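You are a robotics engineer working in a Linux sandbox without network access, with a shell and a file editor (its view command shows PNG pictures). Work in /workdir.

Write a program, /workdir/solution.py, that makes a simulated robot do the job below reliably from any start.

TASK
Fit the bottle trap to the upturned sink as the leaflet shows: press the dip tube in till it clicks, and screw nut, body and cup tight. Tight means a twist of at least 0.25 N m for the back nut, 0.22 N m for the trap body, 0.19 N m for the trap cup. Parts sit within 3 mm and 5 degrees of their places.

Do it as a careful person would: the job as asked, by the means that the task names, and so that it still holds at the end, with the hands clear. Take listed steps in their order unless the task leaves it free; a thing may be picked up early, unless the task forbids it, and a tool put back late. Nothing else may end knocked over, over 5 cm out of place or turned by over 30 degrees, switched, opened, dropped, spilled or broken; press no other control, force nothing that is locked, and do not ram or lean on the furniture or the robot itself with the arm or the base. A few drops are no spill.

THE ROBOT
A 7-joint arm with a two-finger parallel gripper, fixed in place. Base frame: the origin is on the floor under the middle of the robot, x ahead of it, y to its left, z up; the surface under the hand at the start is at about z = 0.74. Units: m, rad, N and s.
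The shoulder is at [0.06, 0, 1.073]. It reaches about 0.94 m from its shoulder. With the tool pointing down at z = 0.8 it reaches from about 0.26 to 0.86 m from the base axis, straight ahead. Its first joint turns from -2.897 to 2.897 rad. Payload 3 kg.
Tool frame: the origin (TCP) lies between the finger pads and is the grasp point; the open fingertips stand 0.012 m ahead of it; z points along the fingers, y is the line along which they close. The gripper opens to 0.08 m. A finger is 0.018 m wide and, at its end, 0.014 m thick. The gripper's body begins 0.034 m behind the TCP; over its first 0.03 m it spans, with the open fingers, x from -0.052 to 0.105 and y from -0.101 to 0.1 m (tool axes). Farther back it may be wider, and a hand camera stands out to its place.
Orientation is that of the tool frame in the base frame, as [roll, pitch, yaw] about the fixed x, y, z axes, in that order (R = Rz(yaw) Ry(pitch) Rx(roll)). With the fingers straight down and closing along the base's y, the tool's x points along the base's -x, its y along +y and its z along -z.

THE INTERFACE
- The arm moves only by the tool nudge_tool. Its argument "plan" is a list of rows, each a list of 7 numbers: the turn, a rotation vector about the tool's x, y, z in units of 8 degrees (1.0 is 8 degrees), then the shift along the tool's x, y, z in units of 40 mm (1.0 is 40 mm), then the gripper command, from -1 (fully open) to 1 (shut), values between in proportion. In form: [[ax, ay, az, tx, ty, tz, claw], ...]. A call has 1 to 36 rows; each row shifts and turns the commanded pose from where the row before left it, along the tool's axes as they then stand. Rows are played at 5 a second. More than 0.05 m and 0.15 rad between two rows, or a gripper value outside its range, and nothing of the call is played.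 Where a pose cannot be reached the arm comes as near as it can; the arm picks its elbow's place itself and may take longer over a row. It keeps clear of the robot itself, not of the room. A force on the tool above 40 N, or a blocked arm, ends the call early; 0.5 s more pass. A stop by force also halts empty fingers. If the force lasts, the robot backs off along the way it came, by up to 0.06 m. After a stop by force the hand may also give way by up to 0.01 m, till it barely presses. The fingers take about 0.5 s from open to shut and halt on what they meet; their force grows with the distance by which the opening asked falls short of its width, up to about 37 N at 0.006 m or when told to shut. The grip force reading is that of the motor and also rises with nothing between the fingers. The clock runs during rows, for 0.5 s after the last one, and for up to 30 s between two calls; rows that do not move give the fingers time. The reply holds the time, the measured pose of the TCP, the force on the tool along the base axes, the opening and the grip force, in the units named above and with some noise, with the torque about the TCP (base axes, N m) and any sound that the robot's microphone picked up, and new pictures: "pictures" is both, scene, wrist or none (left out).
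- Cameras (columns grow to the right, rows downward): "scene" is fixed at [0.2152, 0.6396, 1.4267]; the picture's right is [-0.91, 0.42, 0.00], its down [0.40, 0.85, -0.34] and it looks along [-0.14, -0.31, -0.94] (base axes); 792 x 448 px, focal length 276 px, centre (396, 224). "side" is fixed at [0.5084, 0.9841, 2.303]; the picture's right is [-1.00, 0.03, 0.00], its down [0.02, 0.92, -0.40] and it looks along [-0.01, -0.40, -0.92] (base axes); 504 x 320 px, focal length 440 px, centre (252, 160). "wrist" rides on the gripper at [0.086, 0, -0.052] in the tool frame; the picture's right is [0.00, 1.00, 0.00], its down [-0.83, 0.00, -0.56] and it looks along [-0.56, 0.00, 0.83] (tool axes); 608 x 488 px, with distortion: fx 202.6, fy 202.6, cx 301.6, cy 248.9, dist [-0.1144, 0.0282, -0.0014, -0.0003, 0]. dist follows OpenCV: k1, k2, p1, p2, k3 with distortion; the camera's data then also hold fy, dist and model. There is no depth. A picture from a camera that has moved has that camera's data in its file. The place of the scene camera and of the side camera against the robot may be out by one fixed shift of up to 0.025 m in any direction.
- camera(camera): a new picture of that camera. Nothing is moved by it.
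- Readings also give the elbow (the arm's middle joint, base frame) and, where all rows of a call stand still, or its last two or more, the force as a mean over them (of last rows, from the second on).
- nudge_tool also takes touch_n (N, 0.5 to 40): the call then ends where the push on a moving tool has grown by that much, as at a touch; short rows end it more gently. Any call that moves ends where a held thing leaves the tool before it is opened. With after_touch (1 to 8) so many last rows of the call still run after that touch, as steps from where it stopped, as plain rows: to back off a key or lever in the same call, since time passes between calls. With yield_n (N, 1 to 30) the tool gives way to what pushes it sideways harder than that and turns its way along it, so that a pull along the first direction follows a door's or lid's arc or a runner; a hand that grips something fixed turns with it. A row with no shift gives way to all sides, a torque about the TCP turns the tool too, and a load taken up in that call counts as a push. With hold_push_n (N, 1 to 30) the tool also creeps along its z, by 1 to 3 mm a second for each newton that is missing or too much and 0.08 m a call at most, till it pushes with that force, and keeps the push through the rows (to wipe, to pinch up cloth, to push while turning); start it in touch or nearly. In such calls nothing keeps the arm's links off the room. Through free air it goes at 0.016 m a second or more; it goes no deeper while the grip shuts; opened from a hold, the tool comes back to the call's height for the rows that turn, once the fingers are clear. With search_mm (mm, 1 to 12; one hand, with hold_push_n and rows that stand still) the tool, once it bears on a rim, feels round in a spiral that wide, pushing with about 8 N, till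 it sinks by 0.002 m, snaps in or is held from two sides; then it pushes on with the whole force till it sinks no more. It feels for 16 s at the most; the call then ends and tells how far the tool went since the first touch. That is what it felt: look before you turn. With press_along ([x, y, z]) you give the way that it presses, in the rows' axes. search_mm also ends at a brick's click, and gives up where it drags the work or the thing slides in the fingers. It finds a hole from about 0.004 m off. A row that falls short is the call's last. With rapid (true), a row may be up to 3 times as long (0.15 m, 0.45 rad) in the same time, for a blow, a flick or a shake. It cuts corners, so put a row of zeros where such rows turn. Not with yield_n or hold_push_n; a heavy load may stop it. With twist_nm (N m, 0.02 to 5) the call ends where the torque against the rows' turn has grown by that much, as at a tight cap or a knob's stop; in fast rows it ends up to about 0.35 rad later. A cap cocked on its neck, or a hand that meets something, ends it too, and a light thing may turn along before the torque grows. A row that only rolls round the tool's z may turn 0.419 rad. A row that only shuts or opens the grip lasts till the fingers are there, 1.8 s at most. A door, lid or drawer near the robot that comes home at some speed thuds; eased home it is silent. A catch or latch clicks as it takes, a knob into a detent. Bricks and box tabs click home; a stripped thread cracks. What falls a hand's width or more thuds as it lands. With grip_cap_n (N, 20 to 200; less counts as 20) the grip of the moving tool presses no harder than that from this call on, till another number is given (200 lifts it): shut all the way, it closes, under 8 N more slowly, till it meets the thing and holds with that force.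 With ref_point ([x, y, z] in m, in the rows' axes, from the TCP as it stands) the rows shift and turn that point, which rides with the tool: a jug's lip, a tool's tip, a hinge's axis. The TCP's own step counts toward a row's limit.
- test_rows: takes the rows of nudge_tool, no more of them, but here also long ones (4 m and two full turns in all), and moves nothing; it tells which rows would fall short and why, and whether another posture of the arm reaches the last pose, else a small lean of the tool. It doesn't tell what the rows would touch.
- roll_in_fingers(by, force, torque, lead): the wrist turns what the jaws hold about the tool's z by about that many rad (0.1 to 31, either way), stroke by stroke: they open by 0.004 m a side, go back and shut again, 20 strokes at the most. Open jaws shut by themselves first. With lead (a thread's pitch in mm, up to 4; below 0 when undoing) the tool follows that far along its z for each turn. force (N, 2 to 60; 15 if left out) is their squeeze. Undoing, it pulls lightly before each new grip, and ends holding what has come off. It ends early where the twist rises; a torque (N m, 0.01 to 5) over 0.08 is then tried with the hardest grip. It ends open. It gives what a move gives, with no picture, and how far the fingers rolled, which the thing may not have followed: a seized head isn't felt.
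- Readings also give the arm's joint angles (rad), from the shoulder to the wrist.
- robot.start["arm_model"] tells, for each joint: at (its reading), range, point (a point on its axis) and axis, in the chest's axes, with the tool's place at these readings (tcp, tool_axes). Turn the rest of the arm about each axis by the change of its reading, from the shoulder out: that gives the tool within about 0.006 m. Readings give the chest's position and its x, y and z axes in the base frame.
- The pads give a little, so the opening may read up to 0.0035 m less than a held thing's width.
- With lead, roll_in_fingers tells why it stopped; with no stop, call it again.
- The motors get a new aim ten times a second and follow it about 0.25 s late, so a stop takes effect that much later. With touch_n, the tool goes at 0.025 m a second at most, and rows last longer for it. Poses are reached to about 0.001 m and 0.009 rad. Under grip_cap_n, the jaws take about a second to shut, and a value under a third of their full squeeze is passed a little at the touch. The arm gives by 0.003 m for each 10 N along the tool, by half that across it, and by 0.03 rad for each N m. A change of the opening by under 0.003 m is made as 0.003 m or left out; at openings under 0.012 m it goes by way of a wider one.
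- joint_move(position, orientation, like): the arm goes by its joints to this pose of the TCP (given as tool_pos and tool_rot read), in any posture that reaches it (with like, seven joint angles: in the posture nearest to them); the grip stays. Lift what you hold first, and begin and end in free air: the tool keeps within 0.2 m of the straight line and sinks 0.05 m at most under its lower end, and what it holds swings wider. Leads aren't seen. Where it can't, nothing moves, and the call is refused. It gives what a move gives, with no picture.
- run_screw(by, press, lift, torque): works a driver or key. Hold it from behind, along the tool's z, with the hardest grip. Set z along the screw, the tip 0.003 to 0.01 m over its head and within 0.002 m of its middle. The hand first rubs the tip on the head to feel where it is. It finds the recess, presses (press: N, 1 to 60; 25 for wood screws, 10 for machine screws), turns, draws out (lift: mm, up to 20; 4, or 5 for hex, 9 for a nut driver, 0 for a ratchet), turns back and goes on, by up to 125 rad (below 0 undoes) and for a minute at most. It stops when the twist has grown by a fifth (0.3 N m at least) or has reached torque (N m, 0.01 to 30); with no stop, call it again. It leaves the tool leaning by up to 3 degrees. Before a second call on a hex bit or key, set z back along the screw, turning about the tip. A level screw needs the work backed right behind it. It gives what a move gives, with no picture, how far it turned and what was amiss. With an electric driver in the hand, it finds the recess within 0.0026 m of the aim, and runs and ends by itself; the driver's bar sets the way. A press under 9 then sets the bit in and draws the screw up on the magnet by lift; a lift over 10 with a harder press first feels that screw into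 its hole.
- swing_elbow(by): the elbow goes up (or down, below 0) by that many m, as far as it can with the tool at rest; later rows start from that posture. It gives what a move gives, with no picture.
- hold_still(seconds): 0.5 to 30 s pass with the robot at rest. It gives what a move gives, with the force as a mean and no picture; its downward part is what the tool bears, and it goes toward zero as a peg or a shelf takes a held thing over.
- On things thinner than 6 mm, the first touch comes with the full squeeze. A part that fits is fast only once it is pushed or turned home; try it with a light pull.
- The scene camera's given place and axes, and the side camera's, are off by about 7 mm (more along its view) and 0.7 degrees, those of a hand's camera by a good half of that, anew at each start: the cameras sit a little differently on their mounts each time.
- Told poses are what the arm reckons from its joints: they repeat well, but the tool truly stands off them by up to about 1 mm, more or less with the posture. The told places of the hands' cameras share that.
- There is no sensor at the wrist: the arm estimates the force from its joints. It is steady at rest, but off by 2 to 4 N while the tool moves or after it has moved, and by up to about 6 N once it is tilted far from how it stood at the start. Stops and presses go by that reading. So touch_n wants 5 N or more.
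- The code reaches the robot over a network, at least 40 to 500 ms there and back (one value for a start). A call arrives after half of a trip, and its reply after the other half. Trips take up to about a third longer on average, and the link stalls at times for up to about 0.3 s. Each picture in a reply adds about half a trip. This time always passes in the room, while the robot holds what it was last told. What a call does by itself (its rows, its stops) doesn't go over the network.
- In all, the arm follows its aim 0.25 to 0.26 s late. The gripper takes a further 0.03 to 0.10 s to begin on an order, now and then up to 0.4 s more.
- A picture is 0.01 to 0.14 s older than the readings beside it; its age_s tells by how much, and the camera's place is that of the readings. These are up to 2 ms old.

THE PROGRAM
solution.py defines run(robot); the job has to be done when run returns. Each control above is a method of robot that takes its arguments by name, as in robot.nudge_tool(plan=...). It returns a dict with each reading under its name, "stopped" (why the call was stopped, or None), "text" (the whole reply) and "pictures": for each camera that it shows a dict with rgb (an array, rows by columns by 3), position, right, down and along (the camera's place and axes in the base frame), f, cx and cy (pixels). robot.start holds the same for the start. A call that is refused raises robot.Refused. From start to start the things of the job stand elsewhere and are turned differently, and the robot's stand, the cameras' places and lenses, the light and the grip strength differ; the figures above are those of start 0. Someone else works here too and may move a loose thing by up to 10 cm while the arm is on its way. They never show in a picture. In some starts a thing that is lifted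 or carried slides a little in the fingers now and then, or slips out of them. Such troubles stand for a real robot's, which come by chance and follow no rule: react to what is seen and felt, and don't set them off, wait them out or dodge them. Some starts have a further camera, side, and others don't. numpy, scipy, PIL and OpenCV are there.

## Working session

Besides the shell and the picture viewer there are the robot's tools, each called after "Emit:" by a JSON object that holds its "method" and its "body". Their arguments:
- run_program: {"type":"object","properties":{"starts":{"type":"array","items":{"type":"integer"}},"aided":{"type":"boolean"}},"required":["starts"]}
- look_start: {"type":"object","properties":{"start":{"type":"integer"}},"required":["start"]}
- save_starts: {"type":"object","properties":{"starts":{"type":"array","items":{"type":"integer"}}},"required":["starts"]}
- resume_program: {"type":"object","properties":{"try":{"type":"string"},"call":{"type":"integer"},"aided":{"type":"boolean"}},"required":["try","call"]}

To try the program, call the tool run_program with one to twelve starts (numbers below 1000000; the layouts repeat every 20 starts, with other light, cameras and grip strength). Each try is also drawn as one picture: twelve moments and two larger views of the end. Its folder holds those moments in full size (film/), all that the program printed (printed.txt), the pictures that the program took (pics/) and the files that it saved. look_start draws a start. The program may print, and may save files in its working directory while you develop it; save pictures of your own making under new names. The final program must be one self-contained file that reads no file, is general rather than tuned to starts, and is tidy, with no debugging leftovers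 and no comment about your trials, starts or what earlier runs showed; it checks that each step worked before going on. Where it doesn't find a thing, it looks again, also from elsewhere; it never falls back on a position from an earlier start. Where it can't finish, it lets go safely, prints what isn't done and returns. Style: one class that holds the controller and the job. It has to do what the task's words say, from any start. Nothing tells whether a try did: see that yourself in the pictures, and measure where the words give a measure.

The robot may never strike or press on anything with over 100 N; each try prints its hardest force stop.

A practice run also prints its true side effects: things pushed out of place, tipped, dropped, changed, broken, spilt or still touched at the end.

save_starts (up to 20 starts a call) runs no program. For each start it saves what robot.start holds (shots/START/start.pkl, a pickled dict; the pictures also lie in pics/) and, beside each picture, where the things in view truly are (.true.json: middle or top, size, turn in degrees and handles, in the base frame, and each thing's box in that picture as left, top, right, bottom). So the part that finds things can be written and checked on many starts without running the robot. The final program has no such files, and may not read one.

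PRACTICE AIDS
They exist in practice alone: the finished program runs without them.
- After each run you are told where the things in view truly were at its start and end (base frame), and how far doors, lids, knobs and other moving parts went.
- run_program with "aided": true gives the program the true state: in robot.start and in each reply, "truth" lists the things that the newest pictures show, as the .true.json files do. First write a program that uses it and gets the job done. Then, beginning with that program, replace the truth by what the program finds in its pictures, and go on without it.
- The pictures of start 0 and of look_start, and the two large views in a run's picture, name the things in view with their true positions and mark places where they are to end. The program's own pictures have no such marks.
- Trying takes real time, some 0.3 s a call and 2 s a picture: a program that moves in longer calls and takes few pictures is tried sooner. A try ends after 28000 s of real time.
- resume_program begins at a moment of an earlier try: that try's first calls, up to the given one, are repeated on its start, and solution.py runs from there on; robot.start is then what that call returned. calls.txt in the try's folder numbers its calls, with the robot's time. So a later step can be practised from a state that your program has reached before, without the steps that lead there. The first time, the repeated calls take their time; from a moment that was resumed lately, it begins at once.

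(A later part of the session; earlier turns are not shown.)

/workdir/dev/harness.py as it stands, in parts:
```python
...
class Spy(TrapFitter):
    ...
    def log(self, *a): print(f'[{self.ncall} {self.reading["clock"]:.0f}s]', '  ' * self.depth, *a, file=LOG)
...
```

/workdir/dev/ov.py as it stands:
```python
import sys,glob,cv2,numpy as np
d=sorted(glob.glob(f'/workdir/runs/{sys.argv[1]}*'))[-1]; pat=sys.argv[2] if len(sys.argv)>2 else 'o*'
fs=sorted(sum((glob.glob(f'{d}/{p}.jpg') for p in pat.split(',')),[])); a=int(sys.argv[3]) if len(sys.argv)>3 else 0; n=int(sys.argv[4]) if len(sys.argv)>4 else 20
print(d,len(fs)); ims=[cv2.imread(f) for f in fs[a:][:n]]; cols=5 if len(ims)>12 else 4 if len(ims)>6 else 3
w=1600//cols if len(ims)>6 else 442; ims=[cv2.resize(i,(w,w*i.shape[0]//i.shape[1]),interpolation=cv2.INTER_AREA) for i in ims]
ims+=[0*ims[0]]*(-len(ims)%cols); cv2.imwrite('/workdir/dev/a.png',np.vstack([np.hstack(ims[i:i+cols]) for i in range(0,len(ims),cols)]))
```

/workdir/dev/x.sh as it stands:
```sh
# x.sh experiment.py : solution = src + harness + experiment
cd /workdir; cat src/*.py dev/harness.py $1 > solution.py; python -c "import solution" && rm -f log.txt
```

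Emit:
{"method": "run_program", "body": {"starts": [74,75,76,77,78,79,80,81,82,83,84,85]}}

```text
start 74: the program ran to its end; ended at 1166 s after 489 calls; force stops 0; side effects: none; picture: runs/056_start74/film.png
truly, at the start (base frame, m): upturned steel sink middle [0.46, -0.121, 0.807], turned -85.0 degrees; rubber seal middle [0.497, 0.153, 0.762], turned -88.0 degrees; plastic washer middle [0.493, 0.263, 0.762], turned -88.0 degrees; stepped gasket middle [0.416, 0.218, 0.757], turned -123.0 degrees; back nut middle [0.621, 0.18, 0.759], turned 76.0 degrees; trap body middle [0.504, -0.321, 0.774], turned -152.0 degrees; dip tube middle [0.63, -0.519, 0.752], turned 5.0 degrees; trap cup middle [0.571, -0.444, 0.778], turned 83.0 degrees; parts board middle [0.461, -0.458, 0.761], turned -89.0 degrees
truly, at the end (base frame, m): upturned steel sink middle [0.462, -0.121, 0.807], turned -84.0 degrees; rubber seal middle [0.462, -0.121, 0.83], turned 173.0 degrees; plastic washer middle [0.461, -0.121, 0.835], turned -86.0 degrees; back nut middle [0.462, -0.121, 0.844], turned -162.0 degrees; trap body middle [0.449, -0.125, 0.909], turned -160.0 degrees; dip tube middle [0.462, -0.121, 0.936], turned -110.0 degrees; trap cup middle [0.462, -0.121, 0.969], turned -78.0 degrees
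seal: fitted
washer: fitted
nut: fitted
gasket: fitted
body: fitted
tube: fitted
cup: fitted
calls 489 pics 88 clock 1166.1 real 1492

start 75: the program ran to its end; ended at 985 s after 486 calls; force stops 0; side effects: none; picture: runs/056_start75/film.png
truly, at the start (base frame, m): upturned steel sink middle [0.467, -0.064, 0.807], turned -86.0 degrees; rubber seal middle [0.462, 0.198, 0.762], turned -91.0 degrees; plastic washer middle [0.464, 0.308, 0.762], turned -91.0 degrees; stepped gasket middle [0.564, 0.241, 0.757], turned 30.0 degrees; back nut middle [0.508, 0.392, 0.756], turned -24.0 degrees; trap body middle [0.544, -0.331, 0.777], turned -162.0 degrees; dip tube middle [0.525, -0.492, 0.764], turned 78.0 degrees; trap cup middle [0.449, -0.364, 0.778], turned -120.0 degrees; parts board middle [0.482, -0.367, 0.761], turned -92.0 degrees; leaflet middle [0.763, 0.046, 0.873], turned -101.0 degrees
truly, at the end (base frame, m): upturned steel sink middle [0.466, -0.063, 0.807], turned -85.0 degrees; rubber seal middle [0.466, -0.062, 0.83], turned 164.0 degrees; plastic washer middle [0.465, -0.063, 0.835], turned -84.0 degrees; back nut middle [0.466, -0.063, 0.844], turned 33.0 degrees; trap body middle [0.456, -0.071, 0.909], turned -141.0 degrees; dip tube middle [0.466, -0.063, 0.936], turned -61.0 degrees; trap cup middle [0.466, -0.063, 0.969], turned 99.0 degrees
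seal: fitted
washer: fitted
nut: fitted
gasket: fitted
body: fitted
tube: fitted
cup: fitted
calls 486 pics 94 clock 985.1 real 1204

start 76: the program ran to its end; ended at 971 s after 439 calls; force stops 0; side effects: none; picture: runs/056_start76/film.png
truly, at the start (base frame, m): upturned steel sink middle [0.507, 0.326, 0.807], turned -49.0 degrees; rubber seal middle [0.358, 0.528, 0.762], turned -48.0 degrees; plastic washer middle [0.285, 0.611, 0.762], turned -48.0 degrees; stepped gasket middle [0.247, 0.542, 0.757], turned -98.0 degrees; back nut middle [0.459, 0.546, 0.759], turned -61.0 degrees; trap body middle [0.661, 0.193, 0.773], turned -72.0 degrees; dip tube middle [0.667, 0.082, 0.765], turned -81.0 degrees; trap cup middle [0.835, 0.161, 0.778], turned -31.0 degrees; parts board middle [0.759, 0.1, 0.761], turned -41.0 degrees
truly, at the end (base frame, m): upturned steel sink middle [0.507, 0.328, 0.807], turned -49.0 degrees; rubber seal middle [0.507, 0.327, 0.83], turned -140.0 degrees; plastic washer middle [0.507, 0.327, 0.835], turned -50.0 degrees; back nut middle [0.507, 0.328, 0.844], turned 78.0 degrees; trap body middle [0.503, 0.314, 0.909], turned -108.0 degrees; trap cup middle [0.507, 0.328, 0.969], turned -170.0 degrees
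seal: fitted
washer: fitted
nut: fitted
gasket: fitted
body: fitted
tube: fitted
cup: fitted
calls 439 pics 83 clock 970.8 real 1220

start 77: the program ran to its end; ended at 887 s after 420 calls; force stops 0; side effects: none; picture: runs/056_start77/film.png
truly, at the start (base frame, m): upturned steel sink middle [0.381, 0.417, 0.807], turned -47.0 degrees; rubber seal middle [0.183, 0.589, 0.762], turned -42.0 degrees; plastic washer middle [0.101, 0.662, 0.762], turned -42.0 degrees; stepped gasket middle [0.121, 0.738, 0.757], turned 2.0 degrees; back nut middle [0.281, 0.641, 0.759], turned 124.0 degrees; trap body middle [0.518, 0.182, 0.774], turned 156.0 degrees; dip tube middle [0.616, 0.282, 0.765], turned -72.0 degrees; trap cup middle [0.709, 0.235, 0.778], turned 162.0 degrees; parts board middle [0.645, 0.133, 0.761], turned -41.0 degrees
truly, at the end (base frame, m): upturned steel sink middle [0.381, 0.416, 0.807], turned -47.0 degrees; rubber seal middle [0.381, 0.417, 0.83], turned -126.0 degrees; plastic washer middle [0.38, 0.415, 0.835], turned -22.0 degrees; back nut middle [0.381, 0.416, 0.844], turned -83.0 degrees; trap body middle [0.383, 0.403, 0.909], turned -80.0 degrees; trap cup middle [0.381, 0.416, 0.969], turned 42.0 degrees
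seal: fitted
washer: fitted
nut: fitted
gasket: fitted
body: fitted
tube: fitted
cup: fitted
calls 420 pics 78 clock 886.7 real 1181

start 78: the program ran to its end; ended at 1078 s after 519 calls; force stops 0; side effects: none; picture: runs/056_start78/film.png
truly, at the start (base frame, m): upturned steel sink middle [0.367, 0.391, 0.807], turned -38.0 degrees; rubber seal middle [0.197, 0.584, 0.762], turned -45.0 degrees; plastic washer middle [0.119, 0.662, 0.762], turned -45.0 degrees; stepped gasket middle [0.052, 0.608, 0.757], turned 111.0 degrees; back nut middle [0.129, 0.535, 0.759], turned -166.0 degrees; trap body middle [0.467, 0.129, 0.776], turned -178.0 degrees; dip tube middle [0.646, 0.264, 0.765], turned 22.0 degrees; trap cup middle [0.618, 0.169, 0.778], turned -9.0 degrees; parts board middle [0.148, 0.612, 0.75], turned -45.0 degrees
truly, at the end (base frame, m): upturned steel sink middle [0.368, 0.392, 0.807], turned -35.0 degrees; rubber seal middle [0.368, 0.392, 0.83], turned -127.0 degrees; back nut middle [0.368, 0.392, 0.844], turned -25.0 degrees; trap body middle [0.37, 0.378, 0.909], turned -82.0 degrees; trap cup middle [0.368, 0.392, 0.97], turned -114.0 degrees; leaflet middle [0.573, 0.609, 0.873], turned -40.0 degrees
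seal: fitted
washer: fitted
nut: fitted
gasket: fitted
body: fitted
tube: stopped in row 1: the held thing left the tool; the commanded pose is now the measured one
tube: fitted
cup: fitted
calls 519 pics 93 clock 1078.0 real 1375

start 79: the program ran to its end; ended at 1006 s after 486 calls; force stops 0; side effects: none; picture: runs/056_start79/film.png
truly, at the start (base frame, m): upturned steel sink middle [0.48, 0.354, 0.807], turned -42.0 degrees; rubber seal middle [0.285, 0.509, 0.762], turned -53.0 degrees; plastic washer middle [0.22, 0.597, 0.762], turned -53.0 degrees; stepped gasket middle [0.331, 0.634, 0.757], turned 119.0 degrees; back nut middle [0.249, 0.418, 0.759], turned 170.0 degrees; trap body middle [0.614, 0.239, 0.77], turned 56.0 degrees; dip tube middle [0.676, 0.182, 0.764], turned -171.0 degrees; trap cup middle [0.834, 0.074, 0.778], turned 0.0 degrees; parts board middle [0.698, 0.107, 0.761], turned -48.0 degrees
truly, at the end (base frame, m): upturned steel sink middle [0.48, 0.357, 0.807], turned -40.0 degrees; rubber seal middle [0.481, 0.357, 0.83], turned -165.0 degrees; plastic washer middle [0.48, 0.356, 0.835], turned -31.0 degrees; stepped gasket middle [0.48, 0.357, 0.872], turned 43.0 degrees; back nut middle [0.48, 0.357, 0.844], turned -106.0 degrees; trap body middle [0.477, 0.343, 0.909], turned -104.0 degrees; dip tube middle [0.48, 0.357, 0.936], turned -8.0 degrees; trap cup middle [0.48, 0.357, 0.969], turned -119.0 degrees; leaflet middle [0.699, 0.518, 0.873], turned -47.0 degrees
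seal: the held thing left the tool; the commanded pose is now the measured one
seal: fitted
washer: fitted
nut: stopped in row 1: the held thing left the tool; the commanded pose is now the measured one
nut: fitted
gasket: fitted
body: stopped in row 5: the held thing left the tool; the commanded pose is now the measured one
body: fitted
tube: fitted
cup: fitted
calls 486 pics 88 clock 1005.5 real 1338

start 80: the program ran to its end; ended at 1015 s after 462 calls; force stops 0; side effects: none; picture: runs/056_start80/film.png
truly, at the start (base frame, m): upturned steel sink middle [0.502, 0.364, 0.807], turned 26.0 degrees; rubber seal middle [0.338, 0.563, 0.762], turned -45.0 degrees; plastic washer middle [0.26, 0.641, 0.762], turned -45.0 degrees; stepped gasket middle [0.224, 0.548, 0.757], turned 44.0 degrees; back nut middle [0.408, 0.692, 0.756], turned -62.0 degrees; trap body middle [0.739, 0.215, 0.777], turned 6.0 degrees; dip tube middle [0.897, 0.195, 0.761], turned -46.0 degrees; trap cup middle [0.812, 0.074, 0.778], turned 148.0 degrees; parts board middle [0.288, 0.591, 0.75], turned -45.0 degrees
truly, at the end (base frame, m): upturned steel sink middle [0.506, 0.365, 0.807], turned 26.0 degrees; rubber seal middle [0.506, 0.365, 0.83], turned 34.0 degrees; plastic washer middle [0.506, 0.365, 0.835], turned -48.0 degrees; back nut middle [0.506, 0.365, 0.844], turned -107.0 degrees; trap body middle [0.504, 0.352, 0.909], turned -100.0 degrees; trap cup middle [0.506, 0.365, 0.969], turned 31.0 degrees
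seal: fitted
washer: fitted
nut: fitted
gasket: fitted
body: fitted
tube: fitted
cup: fitted
calls 462 pics 79 clock 1014.9 real 1301

start 81: the program ran to its end; ended at 1020 s after 504 calls; force stops 0; side effects: none; picture: runs/056_start81/film.png
truly, at the start (base frame, m): upturned steel sink middle [0.382, 0.369, 0.807], turned 142.0 degrees; rubber seal middle [0.246, 0.601, 0.762], turned -46.0 degrees; plastic washer middle [0.17, 0.681, 0.762], turned -46.0 degrees; stepped gasket middle [0.12, 0.592, 0.757], turned -108.0 degrees; back nut middle [0.168, 0.794, 0.756], turned 81.0 degrees; trap body middle [0.844, 0.218, 0.771], turned 3.0 degrees; dip tube middle [0.575, 0.177, 0.765], turned 63.0 degrees; trap cup middle [0.695, 0.176, 0.778], turned 64.0 degrees; parts board middle [0.632, 0.189, 0.761], turned -44.0 degrees; leaflet middle [0.622, 0.621, 0.873], turned -43.0 degrees
truly, at the end (base frame, m): upturned steel sink middle [0.382, 0.37, 0.807], turned 142.0 degrees; rubber seal middle [0.382, 0.37, 0.83], turned 52.0 degrees; plastic washer middle [0.382, 0.369, 0.835], turned -48.0 degrees; stepped gasket middle [0.382, 0.371, 0.873], turned -82.0 degrees; back nut middle [0.382, 0.37, 0.844], turned 33.0 degrees; trap body middle [0.384, 0.356, 0.909], turned -80.0 degrees; dip tube middle [0.382, 0.37, 0.936], turned -50.0 degrees; trap cup middle [0.382, 0.37, 0.969], turned -57.0 degrees
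seal: fitted
washer: fitted
nut: the held thing left the tool; the commanded pose is now the measured one
nut: fitted
gasket: fitted
body: fitted
tube: fitted
cup: fitted
calls 504 pics 100 clock 1019.5 real 1280

start 82: the program ran to its end; ended at 976 s after 441 calls; force stops 0; side effects: none; picture: runs/056_start82/film.png
truly, at the start (base frame, m): upturned steel sink middle [0.371, 0.442, 0.807], turned -45.0 degrees; rubber seal middle [0.149, 0.628, 0.762], turned -51.0 degrees; plastic washer middle [0.08, 0.713, 0.762], turned -51.0 degrees; stepped gasket middle [0.205, 0.706, 0.757], turned 142.0 degrees; back nut middle [0.245, 0.611, 0.759], turned 132.0 degrees; trap body middle [0.517, 0.331, 0.772], turned -142.0 degrees; dip tube middle [0.542, 0.235, 0.764], turned -159.0 degrees; trap cup middle [0.728, 0.204, 0.778], turned -89.0 degrees; parts board middle [0.103, 0.661, 0.75], turned -51.0 degrees
truly, at the end (base frame, m): upturned steel sink middle [0.372, 0.443, 0.807], turned -44.0 degrees; rubber seal middle [0.372, 0.443, 0.83], turned -112.0 degrees; plastic washer middle [0.371, 0.443, 0.835], turned -30.0 degrees; back nut middle [0.372, 0.443, 0.844], turned -80.0 degrees; trap body middle [0.374, 0.43, 0.909], turned -80.0 degrees; trap cup middle [0.372, 0.443, 0.969], turned 156.0 degrees; leaflet middle [0.544, 0.693, 0.873], turned -59.0 degrees
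seal: fitted
washer: fitted
nut: fitted
gasket: fitted
body: fitted
tube: fitted
cup: fitted
calls 441 pics 86 clock 976.4 real 1228

start 83: the program ran to its end; ended at 997 s after 479 calls; force stops 0; side effects: none; picture: runs/056_start83/film.png
truly, at the start (base frame, m): upturned steel sink middle [0.513, 0.371, 0.807], turned -41.0 degrees; rubber seal middle [0.326, 0.552, 0.762], turned -51.0 degrees; plastic washer middle [0.257, 0.638, 0.762], turned -51.0 degrees; stepped gasket middle [0.189, 0.577, 0.757], turned -38.0 degrees; back nut middle [0.312, 0.438, 0.757], turned 35.0 degrees; trap body middle [0.936, 0.147, 0.77], turned -64.0 degrees; dip tube middle [0.647, 0.189, 0.765], turned -42.0 degrees; trap cup middle [0.821, 0.216, 0.778], turned -11.0 degrees; parts board middle [0.28, 0.586, 0.75], turned -51.0 degrees
truly, at the end (base frame, m): upturned steel sink middle [0.515, 0.373, 0.807], turned -42.0 degrees; rubber seal middle [0.514, 0.372, 0.83], turned -134.0 degrees; plastic washer middle [0.514, 0.372, 0.835], turned -55.0 degrees; back nut middle [0.515, 0.373, 0.844], turned -107.0 degrees; trap body middle [0.512, 0.359, 0.909], turned -100.0 degrees; trap cup middle [0.515, 0.373, 0.969], turned -150.0 degrees
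seal: fitted
washer: fitted
nut: fitted
gasket: fitted
body: fitted
tube: fitted
cup: fitted
calls 479 pics 78 clock 996.8 real 1342

start 84: the program ran to its end; ended at 941 s after 435 calls; force stops 0; side effects: none; picture: runs/056_start84/film.png
truly, at the start (base frame, m): upturned steel sink middle [0.347, 0.353, 0.807], turned 55.0 degrees; rubber seal middle [0.149, 0.583, 0.762], turned -55.0 degrees; plastic washer middle [0.086, 0.674, 0.762], turned -55.0 degrees; stepped gasket middle [0.122, 0.733, 0.757], turned 123.0 degrees; back nut middle [0.236, 0.702, 0.756], turned -76.0 degrees; trap body middle [0.501, 0.156, 0.777], turned -10.0 degrees; dip tube middle [0.613, 0.233, 0.765], turned -11.0 degrees; trap cup middle [0.692, 0.185, 0.778], turned -53.0 degrees; leaflet middle [0.627, 0.523, 0.873], turned -45.0 degrees; parts board middle [0.577, 0.137, 0.761], turned -39.0 degrees
truly, at the end (base frame, m): upturned steel sink middle [0.347, 0.353, 0.807], turned 56.0 degrees; rubber seal middle [0.347, 0.353, 0.83], turned -135.0 degrees; plastic washer middle [0.347, 0.353, 0.835], turned -34.0 degrees; stepped gasket middle [0.348, 0.354, 0.873], turned 164.0 degrees; back nut middle [0.347, 0.353, 0.844], turned -80.0 degrees; trap body middle [0.35, 0.339, 0.909], turned -80.0 degrees; dip tube middle [0.347, 0.353, 0.936], turned -12.0 degrees; trap cup middle [0.347, 0.353, 0.969], turned 177.0 degrees
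seal: fitted
washer: fitted
nut: fitted
gasket: fitted
body: fitted
tube: fitted
cup: fitted
calls 435 pics 84 clock 941.3 real 1179

start 85: the program ran to its end; ended at 907 s after 425 calls; force stops 0; side effects: none; picture: runs/056_start85/film.png
truly, at the start (base frame, m): upturned steel sink middle [0.455, 0.368, 0.807], turned 126.0 degrees; rubber seal middle [0.288, 0.592, 0.762], turned -44.0 degrees; plastic washer middle [0.209, 0.669, 0.762], turned -44.0 degrees; stepped gasket middle [0.162, 0.593, 0.757], turned -137.0 degrees; back nut middle [0.228, 0.788, 0.759], turned -104.0 degrees; trap body middle [0.644, 0.18, 0.777], turned 86.0 degrees; dip tube middle [0.696, 0.302, 0.765], turned -40.0 degrees; trap cup middle [0.77, 0.211, 0.778], turned -175.0 degrees; parts board middle [0.238, 0.62, 0.75], turned -44.0 degrees
truly, at the end (base frame, m): upturned steel sink middle [0.456, 0.369, 0.807], turned 126.0 degrees; rubber seal middle [0.456, 0.368, 0.83], turned -124.0 degrees; back nut middle [0.456, 0.369, 0.844], turned -148.0 degrees; trap body middle [0.453, 0.355, 0.909], turned -100.0 degrees; trap cup middle [0.456, 0.369, 0.969], turned 64.0 degrees
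seal: fitted
washer: fitted
nut: fitted
gasket: fitted
body: fitted
tube: fitted
cup: fitted
calls 425 pics 79 clock 907.2 real 1154
```

```bash
cd /workdir; cp -r src dev/src_w13d; cat > dev/tq.py <<'EOF'
import sys,re,glob
for d in sorted(glob.glob(f'runs/{sys.argv[1]}_*')):
    L=open(d+'/log.txt').read().split('\n'); out=[];cur=None
    for l in L:
        if '> tighten' in l: cur=[l.split()[-1],[]]
        elif '< tighten' in l: out.append(f'{cur[0]} {max(cur[1]):.2f} n{len(cur[1])}'+('' if 'True' in l else ' F')); cur=None
        elif cur and ' tz ' in l: cur[1].append(float(re.search(r' tz (\S+)',l).group(1)))
    lows=[l.split()[4] for l in L if '< lower' in l]
    many={k:lows.count(k) for k in set(lows) if lows.count(k)>3}
    odd=[re.sub(r'\s+',' ',l)[:110] for l in L if re.search(r'Traceback|locate_sink|> comb|resists|> drag|passed its limit|thud|crack|blocked|leant|< (pick|hover|set_on|screw|put_down|measure_chamfer|press|comb|locate) = RAISED',l)]
    print(d[5:],', '.join(out),'snap' if any('snap' in l or 'click' in l for l in L) else 'NO SNAP',many or '','refused',sum('REFUSED' in l for l in L),'puts',sum('> put_down' in l for l in L),[l.split('= ')[1].split()[0] for l in L if 'chamfer view' in l])
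    for o in odd: print('      ',o)
EOF
python dev/tq.py 056
```

```text
056_start74 nut 0.83 n5, body 0.21 n11 F, body 0.74 n23, cup 0.99 n7 snap  refused 1 puts 3 ['1.208']
056_start75 nut 0.78 n3, body 0.73 n25, cup 1.05 n4 snap  refused 1 puts 4 ['-0.005', '1.082']
056_start76 nut 0.60 n6, body 0.54 n4, cup 0.83 n8 snap {'209.500': 5} refused 0 puts 2 ['1.129']
056_start77 nut 0.81 n9, body 0.80 n12, cup 0.59 n22 snap  refused 1 puts 1 ['1.302']
056_start78 nut 0.72 n2, body 0.54 n6, cup 0.59 n4 snap {'209.500': 5, '149.000': 16} refused 0 puts 3 ['0.088', '0.020', '1.189']
       [329 725s] < pick = RAISED RuntimeError('stopped in row 1: the held thing left the tool; the commanded pose is
056_start79 nut 0.10 n8 F, nut 0.94 n5, body 0.17 n8 F, body 0.57 n12, cup 0.75 n8 snap  refused 0 puts 1 ['1.096']
       [42 89s] < hover = RAISED RuntimeError('the held thing left the tool; the commanded pose is now the measured o
       [42 89s] < set_on = RAISED RuntimeError('the held thing left the tool; the commanded pose is now the measured 
       [121 229s] < set_on = RAISED RuntimeError('stopped in row 1: the held thing left the tool; the commanded pose 
       [252 508s] < pick = RAISED RuntimeError('stopped in row 5: the held thing left the tool; the commanded pose is
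056_start80 nut 0.88 n10, body 0.12 n8 F, body 0.77 n13, cup 0.80 n14 snap {'209.500': 5} refused 1 puts 1 ['1.328']
056_start81 nut 0.69 n5, body 0.74 n18, cup 1.06 n4 snap {'209.500': 5} refused 0 puts 3 ['1.257']
       [98 186s] . joint 0 {'like': [0.73, 0.15, 0.04, 2.26, 0.34, 0.97, -2.43]} p [286.8 546.5 894.9] e [0. 0. 0.] F
       [98 186s] < hover = RAISED RuntimeError('the held thing left the tool; the commanded pose is now the measured 
       [98 186s] < set_on = RAISED RuntimeError('the held thing left the tool; the commanded pose is now the measured
056_start82 nut 0.79 n4, body 0.60 n6, cup 0.86 n8 snap  refused 0 puts 2 ['1.178']
056_start83 nut 0.58 n8, body 0.08 n8 F, body 0.69 n3, cup 1.01 n7 snap {'209.500': 4, '149.000': 17} refused 0 puts 1 ['1.247']
056_start84 nut 0.55 n3, body 0.60 n3, cup 0.84 n9 snap {'209.500': 5} refused 1 puts 2 ['0.082', '1.270']
056_start85 nut 0.85 n3, body 0.75 n3, cup 0.85 n14 snap {'209.500': 5} refused 0 puts 1 ['1.150']
```

```bash
cd /workdir; python dev/t62.py tube all | awk '{print}' | cut -c1-150 | tail -48; python dev/ov.py 056_start83 'o*load_tube' 0 6
```

```text
049_start34 079 1 first 149.2 last 149.2 probe y 0.0 fwd 0.0 [0. 0.] [77.6 -0.3 46.2] axis [-89.1   0.4 -45.4] False
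049_start35 075 1 first 148.7 last 148.7 probe y 0.0 fwd 0.0 [0. 0.] [83.2 -0.2 34.3] axis [-95.6   0.3 -29.2] False
049_start38 112 1 first 149.0 last 149.0 probe y 0.0 fwd 0.0 [0. 0.] [83.2  0.5 34. ] axis [-95.6  -0.8 -29.2] False
049_start39 090 1 first 148.9 last 148.9 probe y 0.0 fwd 0.0 [0. 0.] [78.8  0.4 45.6] axis [-89.1  -0.4 -45.4] False
052_start40 070 1 first 149.8 last 149.8 probe y 0.0 fwd 0.0 [0. 0.] [79.3  0.4 43.3] axis [-89.1  -0.7 -45.4] False
052_start42 194 1 first 150.0 last 150.0 probe y 0.0 fwd 0.0 [0. 0.] [81.  -0.7 46. ] axis [-89.1   1.2 -45.4] False
052_start43 073 1 first 149.9 last 149.9 probe y 0.0 fwd 0.0 [0. 0.] [78.  -1.1 45.7] axis [-89.1   1.9 -45.4] False
052_start44 078 1 first 149.0 last 149.0 probe y 0.0 fwd 0.0 [0. 0.] [78.1  0.3 46.5] axis [-89.1  -0.6 -45.4] False
052_start45 070 1 first 149.8 last 149.8 probe y 0.0 fwd 0.0 [0. 0.] [82.7 -0.4 32. ] axis [-95.6   0.6 -29.2] False
052_start46 086 1 first 149.1 last 149.1 probe y 0.0 fwd 0.0 [0. 0.] [78.2  0.1 46.6] axis [-89.1   0.  -45.4] False
052_start47 079 1 first 150.0 last 150.0 probe y 0.0 fwd 0.0 [0. 0.] [83.   0.1 39.3] axis [-92.7  -0.1 -37.5] False
052_start49 076 1 first 149.6 last 149.6 probe y 0.0 fwd 0.0 [0. 0.] [77.9 -1.  46.2] axis [-89.1   1.8 -45.4] False
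054_start50 078 1 first 149.6 last 149.6 probe y 0.0 fwd 0.0 [0. 0.] [83.5  0.6 34.2] axis [-95.6  -1.  -29.2] False
054_start51 070 1 first 148.8 last 148.8 probe y 0.0 fwd 0.0 [0. 0.] [77.9 -0.3 43.5] axis [-89.1   0.5 -45.4] False
054_start52 080 1 first 148.8 last 148.8 probe y 0.0 fwd 0.0 [0. 0.] [78.1  0.1 45.7] axis [-89.1  -0.1 -45.4] False
054_start53 076 1 first 149.2 last 149.2 probe y 0.0 fwd 0.0 [0. 0.] [77.5  1.  48.8] axis [-89.1  -1.8 -45.4] False
054_start54 079 1 first 149.3 last 149.3 probe y 0.0 fwd 0.0 [0. 0.] [78.5  0.1 46.3] axis [-89.1  -0.2 -45.4] False
054_start55 110 1 first 149.1 last 149.1 probe y 0.0 fwd 0.0 [0. 0.] [79.9 -0.9 41.9] axis [-92.7   1.5 -37.5] False
054_start56 082 15 first 170.0 last 153.6 probe y 1.6 fwd -0.9 [-0.6 -1.7] [75.7 -0.7 49.9] axis [-89.1   1.4 -45.4] False
054_start57 072 1 first 149.3 last 149.3 probe y 0.0 fwd 0.0 [0. 0.] [83.2  0.2 34.1] axis [-95.6   0.2 -29.2] False
054_start58 075 1 first 148.8 last 148.8 probe y 0.0 fwd 0.0 [0. 0.] [77.9 -1.1 46.5] axis [-89.1   1.8 -45.4] False
054_start59 069 1 first 149.1 last 149.1 probe y 0.0 fwd 0.0 [0. 0.] [78.3  1.7 46.2] axis [-89.   -3.3 -45.4] False
054_start60 070 1 first 149.8 last 149.8 probe y 0.0 fwd 0.0 [0. 0.] [78.9  0.3 43.4] axis [-89.1  -0.6 -45.4] False
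054_start61 076 1 first 148.9 last 148.9 probe y 0.0 fwd 0.0 [0. 0.] [83.   0.1 33.7] axis [-95.6  -0.1 -29.2] False
055_start62 077 1 first 149.0 last 149.0 probe y 0.0 fwd 0.0 [0. 0.] [78.6 -0.5 45.7] axis [-89.1   0.9 -45.4] False
055_start63 069 16 first 167.2 last 150.2 probe y 1.2 fwd -1.4 [ 0.6 -1.7] [76.3 -0.9 46.1] axis [-89.1   1.9 -45.4] False
055_start64 075 1 first 149.6 last 149.6 probe y 0.0 fwd 0.0 [0. 0.] [79.  -0.3 46.4] axis [-89.1   0.5 -45.4] False
055_start65 070 1 first 149.5 last 149.5 probe y 0.0 fwd 0.0 [0. 0.] [82.4  0.4 31.7] axis [-95.6  -0.5 -29.2] False
055_start66 085 1 first 149.5 last 149.5 probe y 0.0 fwd 0.0 [0. 0.] [78.2 -0.9 46.4] axis [-89.1   1.5 -45.4] False
055_start67 076 1 first 148.2 last 148.2 probe y 0.0 fwd 0.0 [0. 0.] [80.   0.2 38.6] axis [-92.7  -0.1 -37.5] False
055_start68 079 1 first 148.9 last 148.9 probe y 0.0 fwd 0.0 [0. 0.] [78.7  1.7 46.6] axis [-89.   -3.3 -45.4] False
055_start69 127 4 first 164.9 last 149.1 probe y -0.5 fwd 0.8 [-0.4  0.8] [76.2 -0.  53.3] axis [-84.6   0.  -53.3] False
055_start70 075 28 first 167.6 last 150.2 probe y 1.1 fwd -2.4 [ 1.4 -2.3] [76.3  0.7 46.2] axis [-89.1  -1.3 -45.4] False
055_start71 070 1 first 149.4 last 149.4 probe y 0.0 fwd 0.0 [0. 0.] [78.6  0.1 43.5] axis [-89.1  -0.1 -45.4] False
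055_start72 078 1 first 149.6 last 149.6 probe y 0.0 fwd 0.0 [0. 0.] [77.8 -0.1 48.8] axis [-89.1   0.2 -45.4] False
055_start73 080 1 first 149.1 last 149.1 probe y 0.0 fwd 0.0 [0. 0.] [81.2 -0.8 39.2] axis [-92.7   1.5 -37.5] False
056_start74 079 1 first 148.7 last 148.7 probe y 0.0 fwd 0.0 [0. 0.] [78.3  0.  45.8] axis [-89.1  -0.  -45.4] False
056_start75 085 1 first 148.9 last 148.9 probe y 0.0 fwd 0.0 [0. 0.] [80.4 -0.3 42.1] axis [-92.7   0.2 -37.5] False
056_start76 074 1 first 149.2 last 149.2 probe y 0.0 fwd 0.0 [0. 0.] [77.8 -0.6 46.7] axis [-89.1   1.  -45.4] False
056_start77 069 1 first 149.7 last 149.7 probe y 0.0 fwd 0.0 [0. 0.] [82.7 -0.5 34.4] axis [-95.6   0.7 -29.2] False
056_start78 084 16 first 167.1 last 149.8 probe y 1.2 fwd -1.4 [ 0.6 -1.7] [81.  -0.7 39.1] axis [-92.7   1.5 -37.5] False
056_start79 079 1 first 148.8 last 148.8 probe y 0.0 fwd 0.0 [0. 0.] [78.6  1.  46.1] axis [-89.1  -1.9 -45.4] False
056_start80 070 1 first 149.4 last 149.4 probe y 0.0 fwd 0.0 [0. 0.] [79.3 -0.5 43.2] axis [-89.1   0.8 -45.4] False
056_start81 091 1 first 149.5 last 149.5 probe y 0.0 fwd 0.0 [0. 0.] [83.9 -0.8 34. ] axis [-95.6   1.1 -29.2] False
056_start82 077 1 first 148.9 last 148.9 probe y 0.0 fwd 0.0 [0. 0.] [78.2 -0.8 46.4] axis [-89.1   1.3 -45.4] False
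056_start83 069 17 first 170.2 last 154.7 probe y 0.3 fwd -1.8 [ 1.5 -1.1] [79.3 -0.9 45.9] axis [-89.1   1.8 -45.4] False
056_start84 075 1 first 149.1 last 149.1 probe y 0.0 fwd 0.0 [0. 0.] [79.2 -1.  46. ] axis [-89.1   1.7 -45.4] False
056_start85 070 1 first 148.9 last 148.9 probe y 0.0 fwd 0.0 [0. 0.] [82.8 -0.2 32.4] axis [-95.6   0.4 -29.2] False
/workdir/runs/056_start83 4
```

```bash
cd /workdir; cat dev/e_chaos2.py; ls dev/e_*.py
```

```text
def refetch(f, name):
    for attempt in range(6):
        try:
            f.fetch(name); return True
        except LookupError as e:
            print('   ', repr(e), f.ncall); return False
        except (RuntimeError, ValueError, f.robot.Refused) as e:
            print('   ', name, 'trouble:', str(e)[:70], f.ncall); f.let_go()
    return False
def throw(f, name, rng):
    goal = pose(f.axis(HEIGHTS[name][0] + 30), f.fitting_turn(name)) @ np.linalg.inv(f.load)
    start = f.tool; frac = rng.uniform(0.25, 0.95)
    p = start[:3, 3] + (goal - start)[:3, 3] * frac; p[2] = max(goal[2, 3], start[2, 3]) + 0.01
    R = start[:3, :3] @ turn(turn_of(start[:3, :3].T @ goal[:3, :3]) * frac)
    way = unit((goal - start)[:3, 3] * (X + Y))
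    try: f.travel(pose(p - 0.06 * way, R))
    except RuntimeError as e:
        if 'left the tool' in str(e): raise
        f.travel(shifted(goal, -0.12 * way + 0.01 * Z))
    shut = float(np.clip(1 - f.opening / 0.04, -1, 1)); step = (f.aim[:3, :3].T @ way * rng.uniform(0.4, 0.8)).tolist()
    f.call('nudge_tool', shifted(f.aim, 0 * way), plan=[[0, 0, 0, *step, shut]] + [[0, 0, 0, *step, -1]] * 3)
    f.aim = f.tool; f.opening = 0.08
def run(robot):
    t0 = time.time(); f = Spy(robot); rng = np.random.default_rng(int(robot.start['tool_pos'][0] * 1e4) + SEED)
    f.survey()
    for name in ['gasket'] + rng.permutation(CHAOS)[:NPARTS].tolist():
        for k in range(4):
            f.save(name); n0 = f.ncall
            ok = refetch(f, name); t = f.truth.get(NAMES[name], {})
            print(name, k, 'calls', n0, '-', f.ncall, 'OK' if ok else 'FAILED', f.err(name) if ok else '')
            if not ok: break
            try:
                if k < 3 and time.time() - t0 < 1500: throw(f, name, rng)
                else: f.put_down(); break
            except (RuntimeError, robot.Refused) as e: print('    throw:', str(e)[:60])
            f.let_go()
        if time.time() - t0 > 1400: break
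    print('calls', f.ncall, 'real %.0f' % (time.time() - t0))
SEED = 7; NPARTS = 2; CHAOS = ['nut', 'seal', 'washer', 'cup', 'body', 'tube']
dev/e_chaos.py
dev/e_chaos2.py
dev/e_close.py
dev/e_gasket.py
```

```bash
cd /workdir; sed -i 's/^SEED = 7/SEED = 11/' dev/e_chaos2.py; sh dev/x.sh dev/e_chaos2.py
```

```text
(no output)
```

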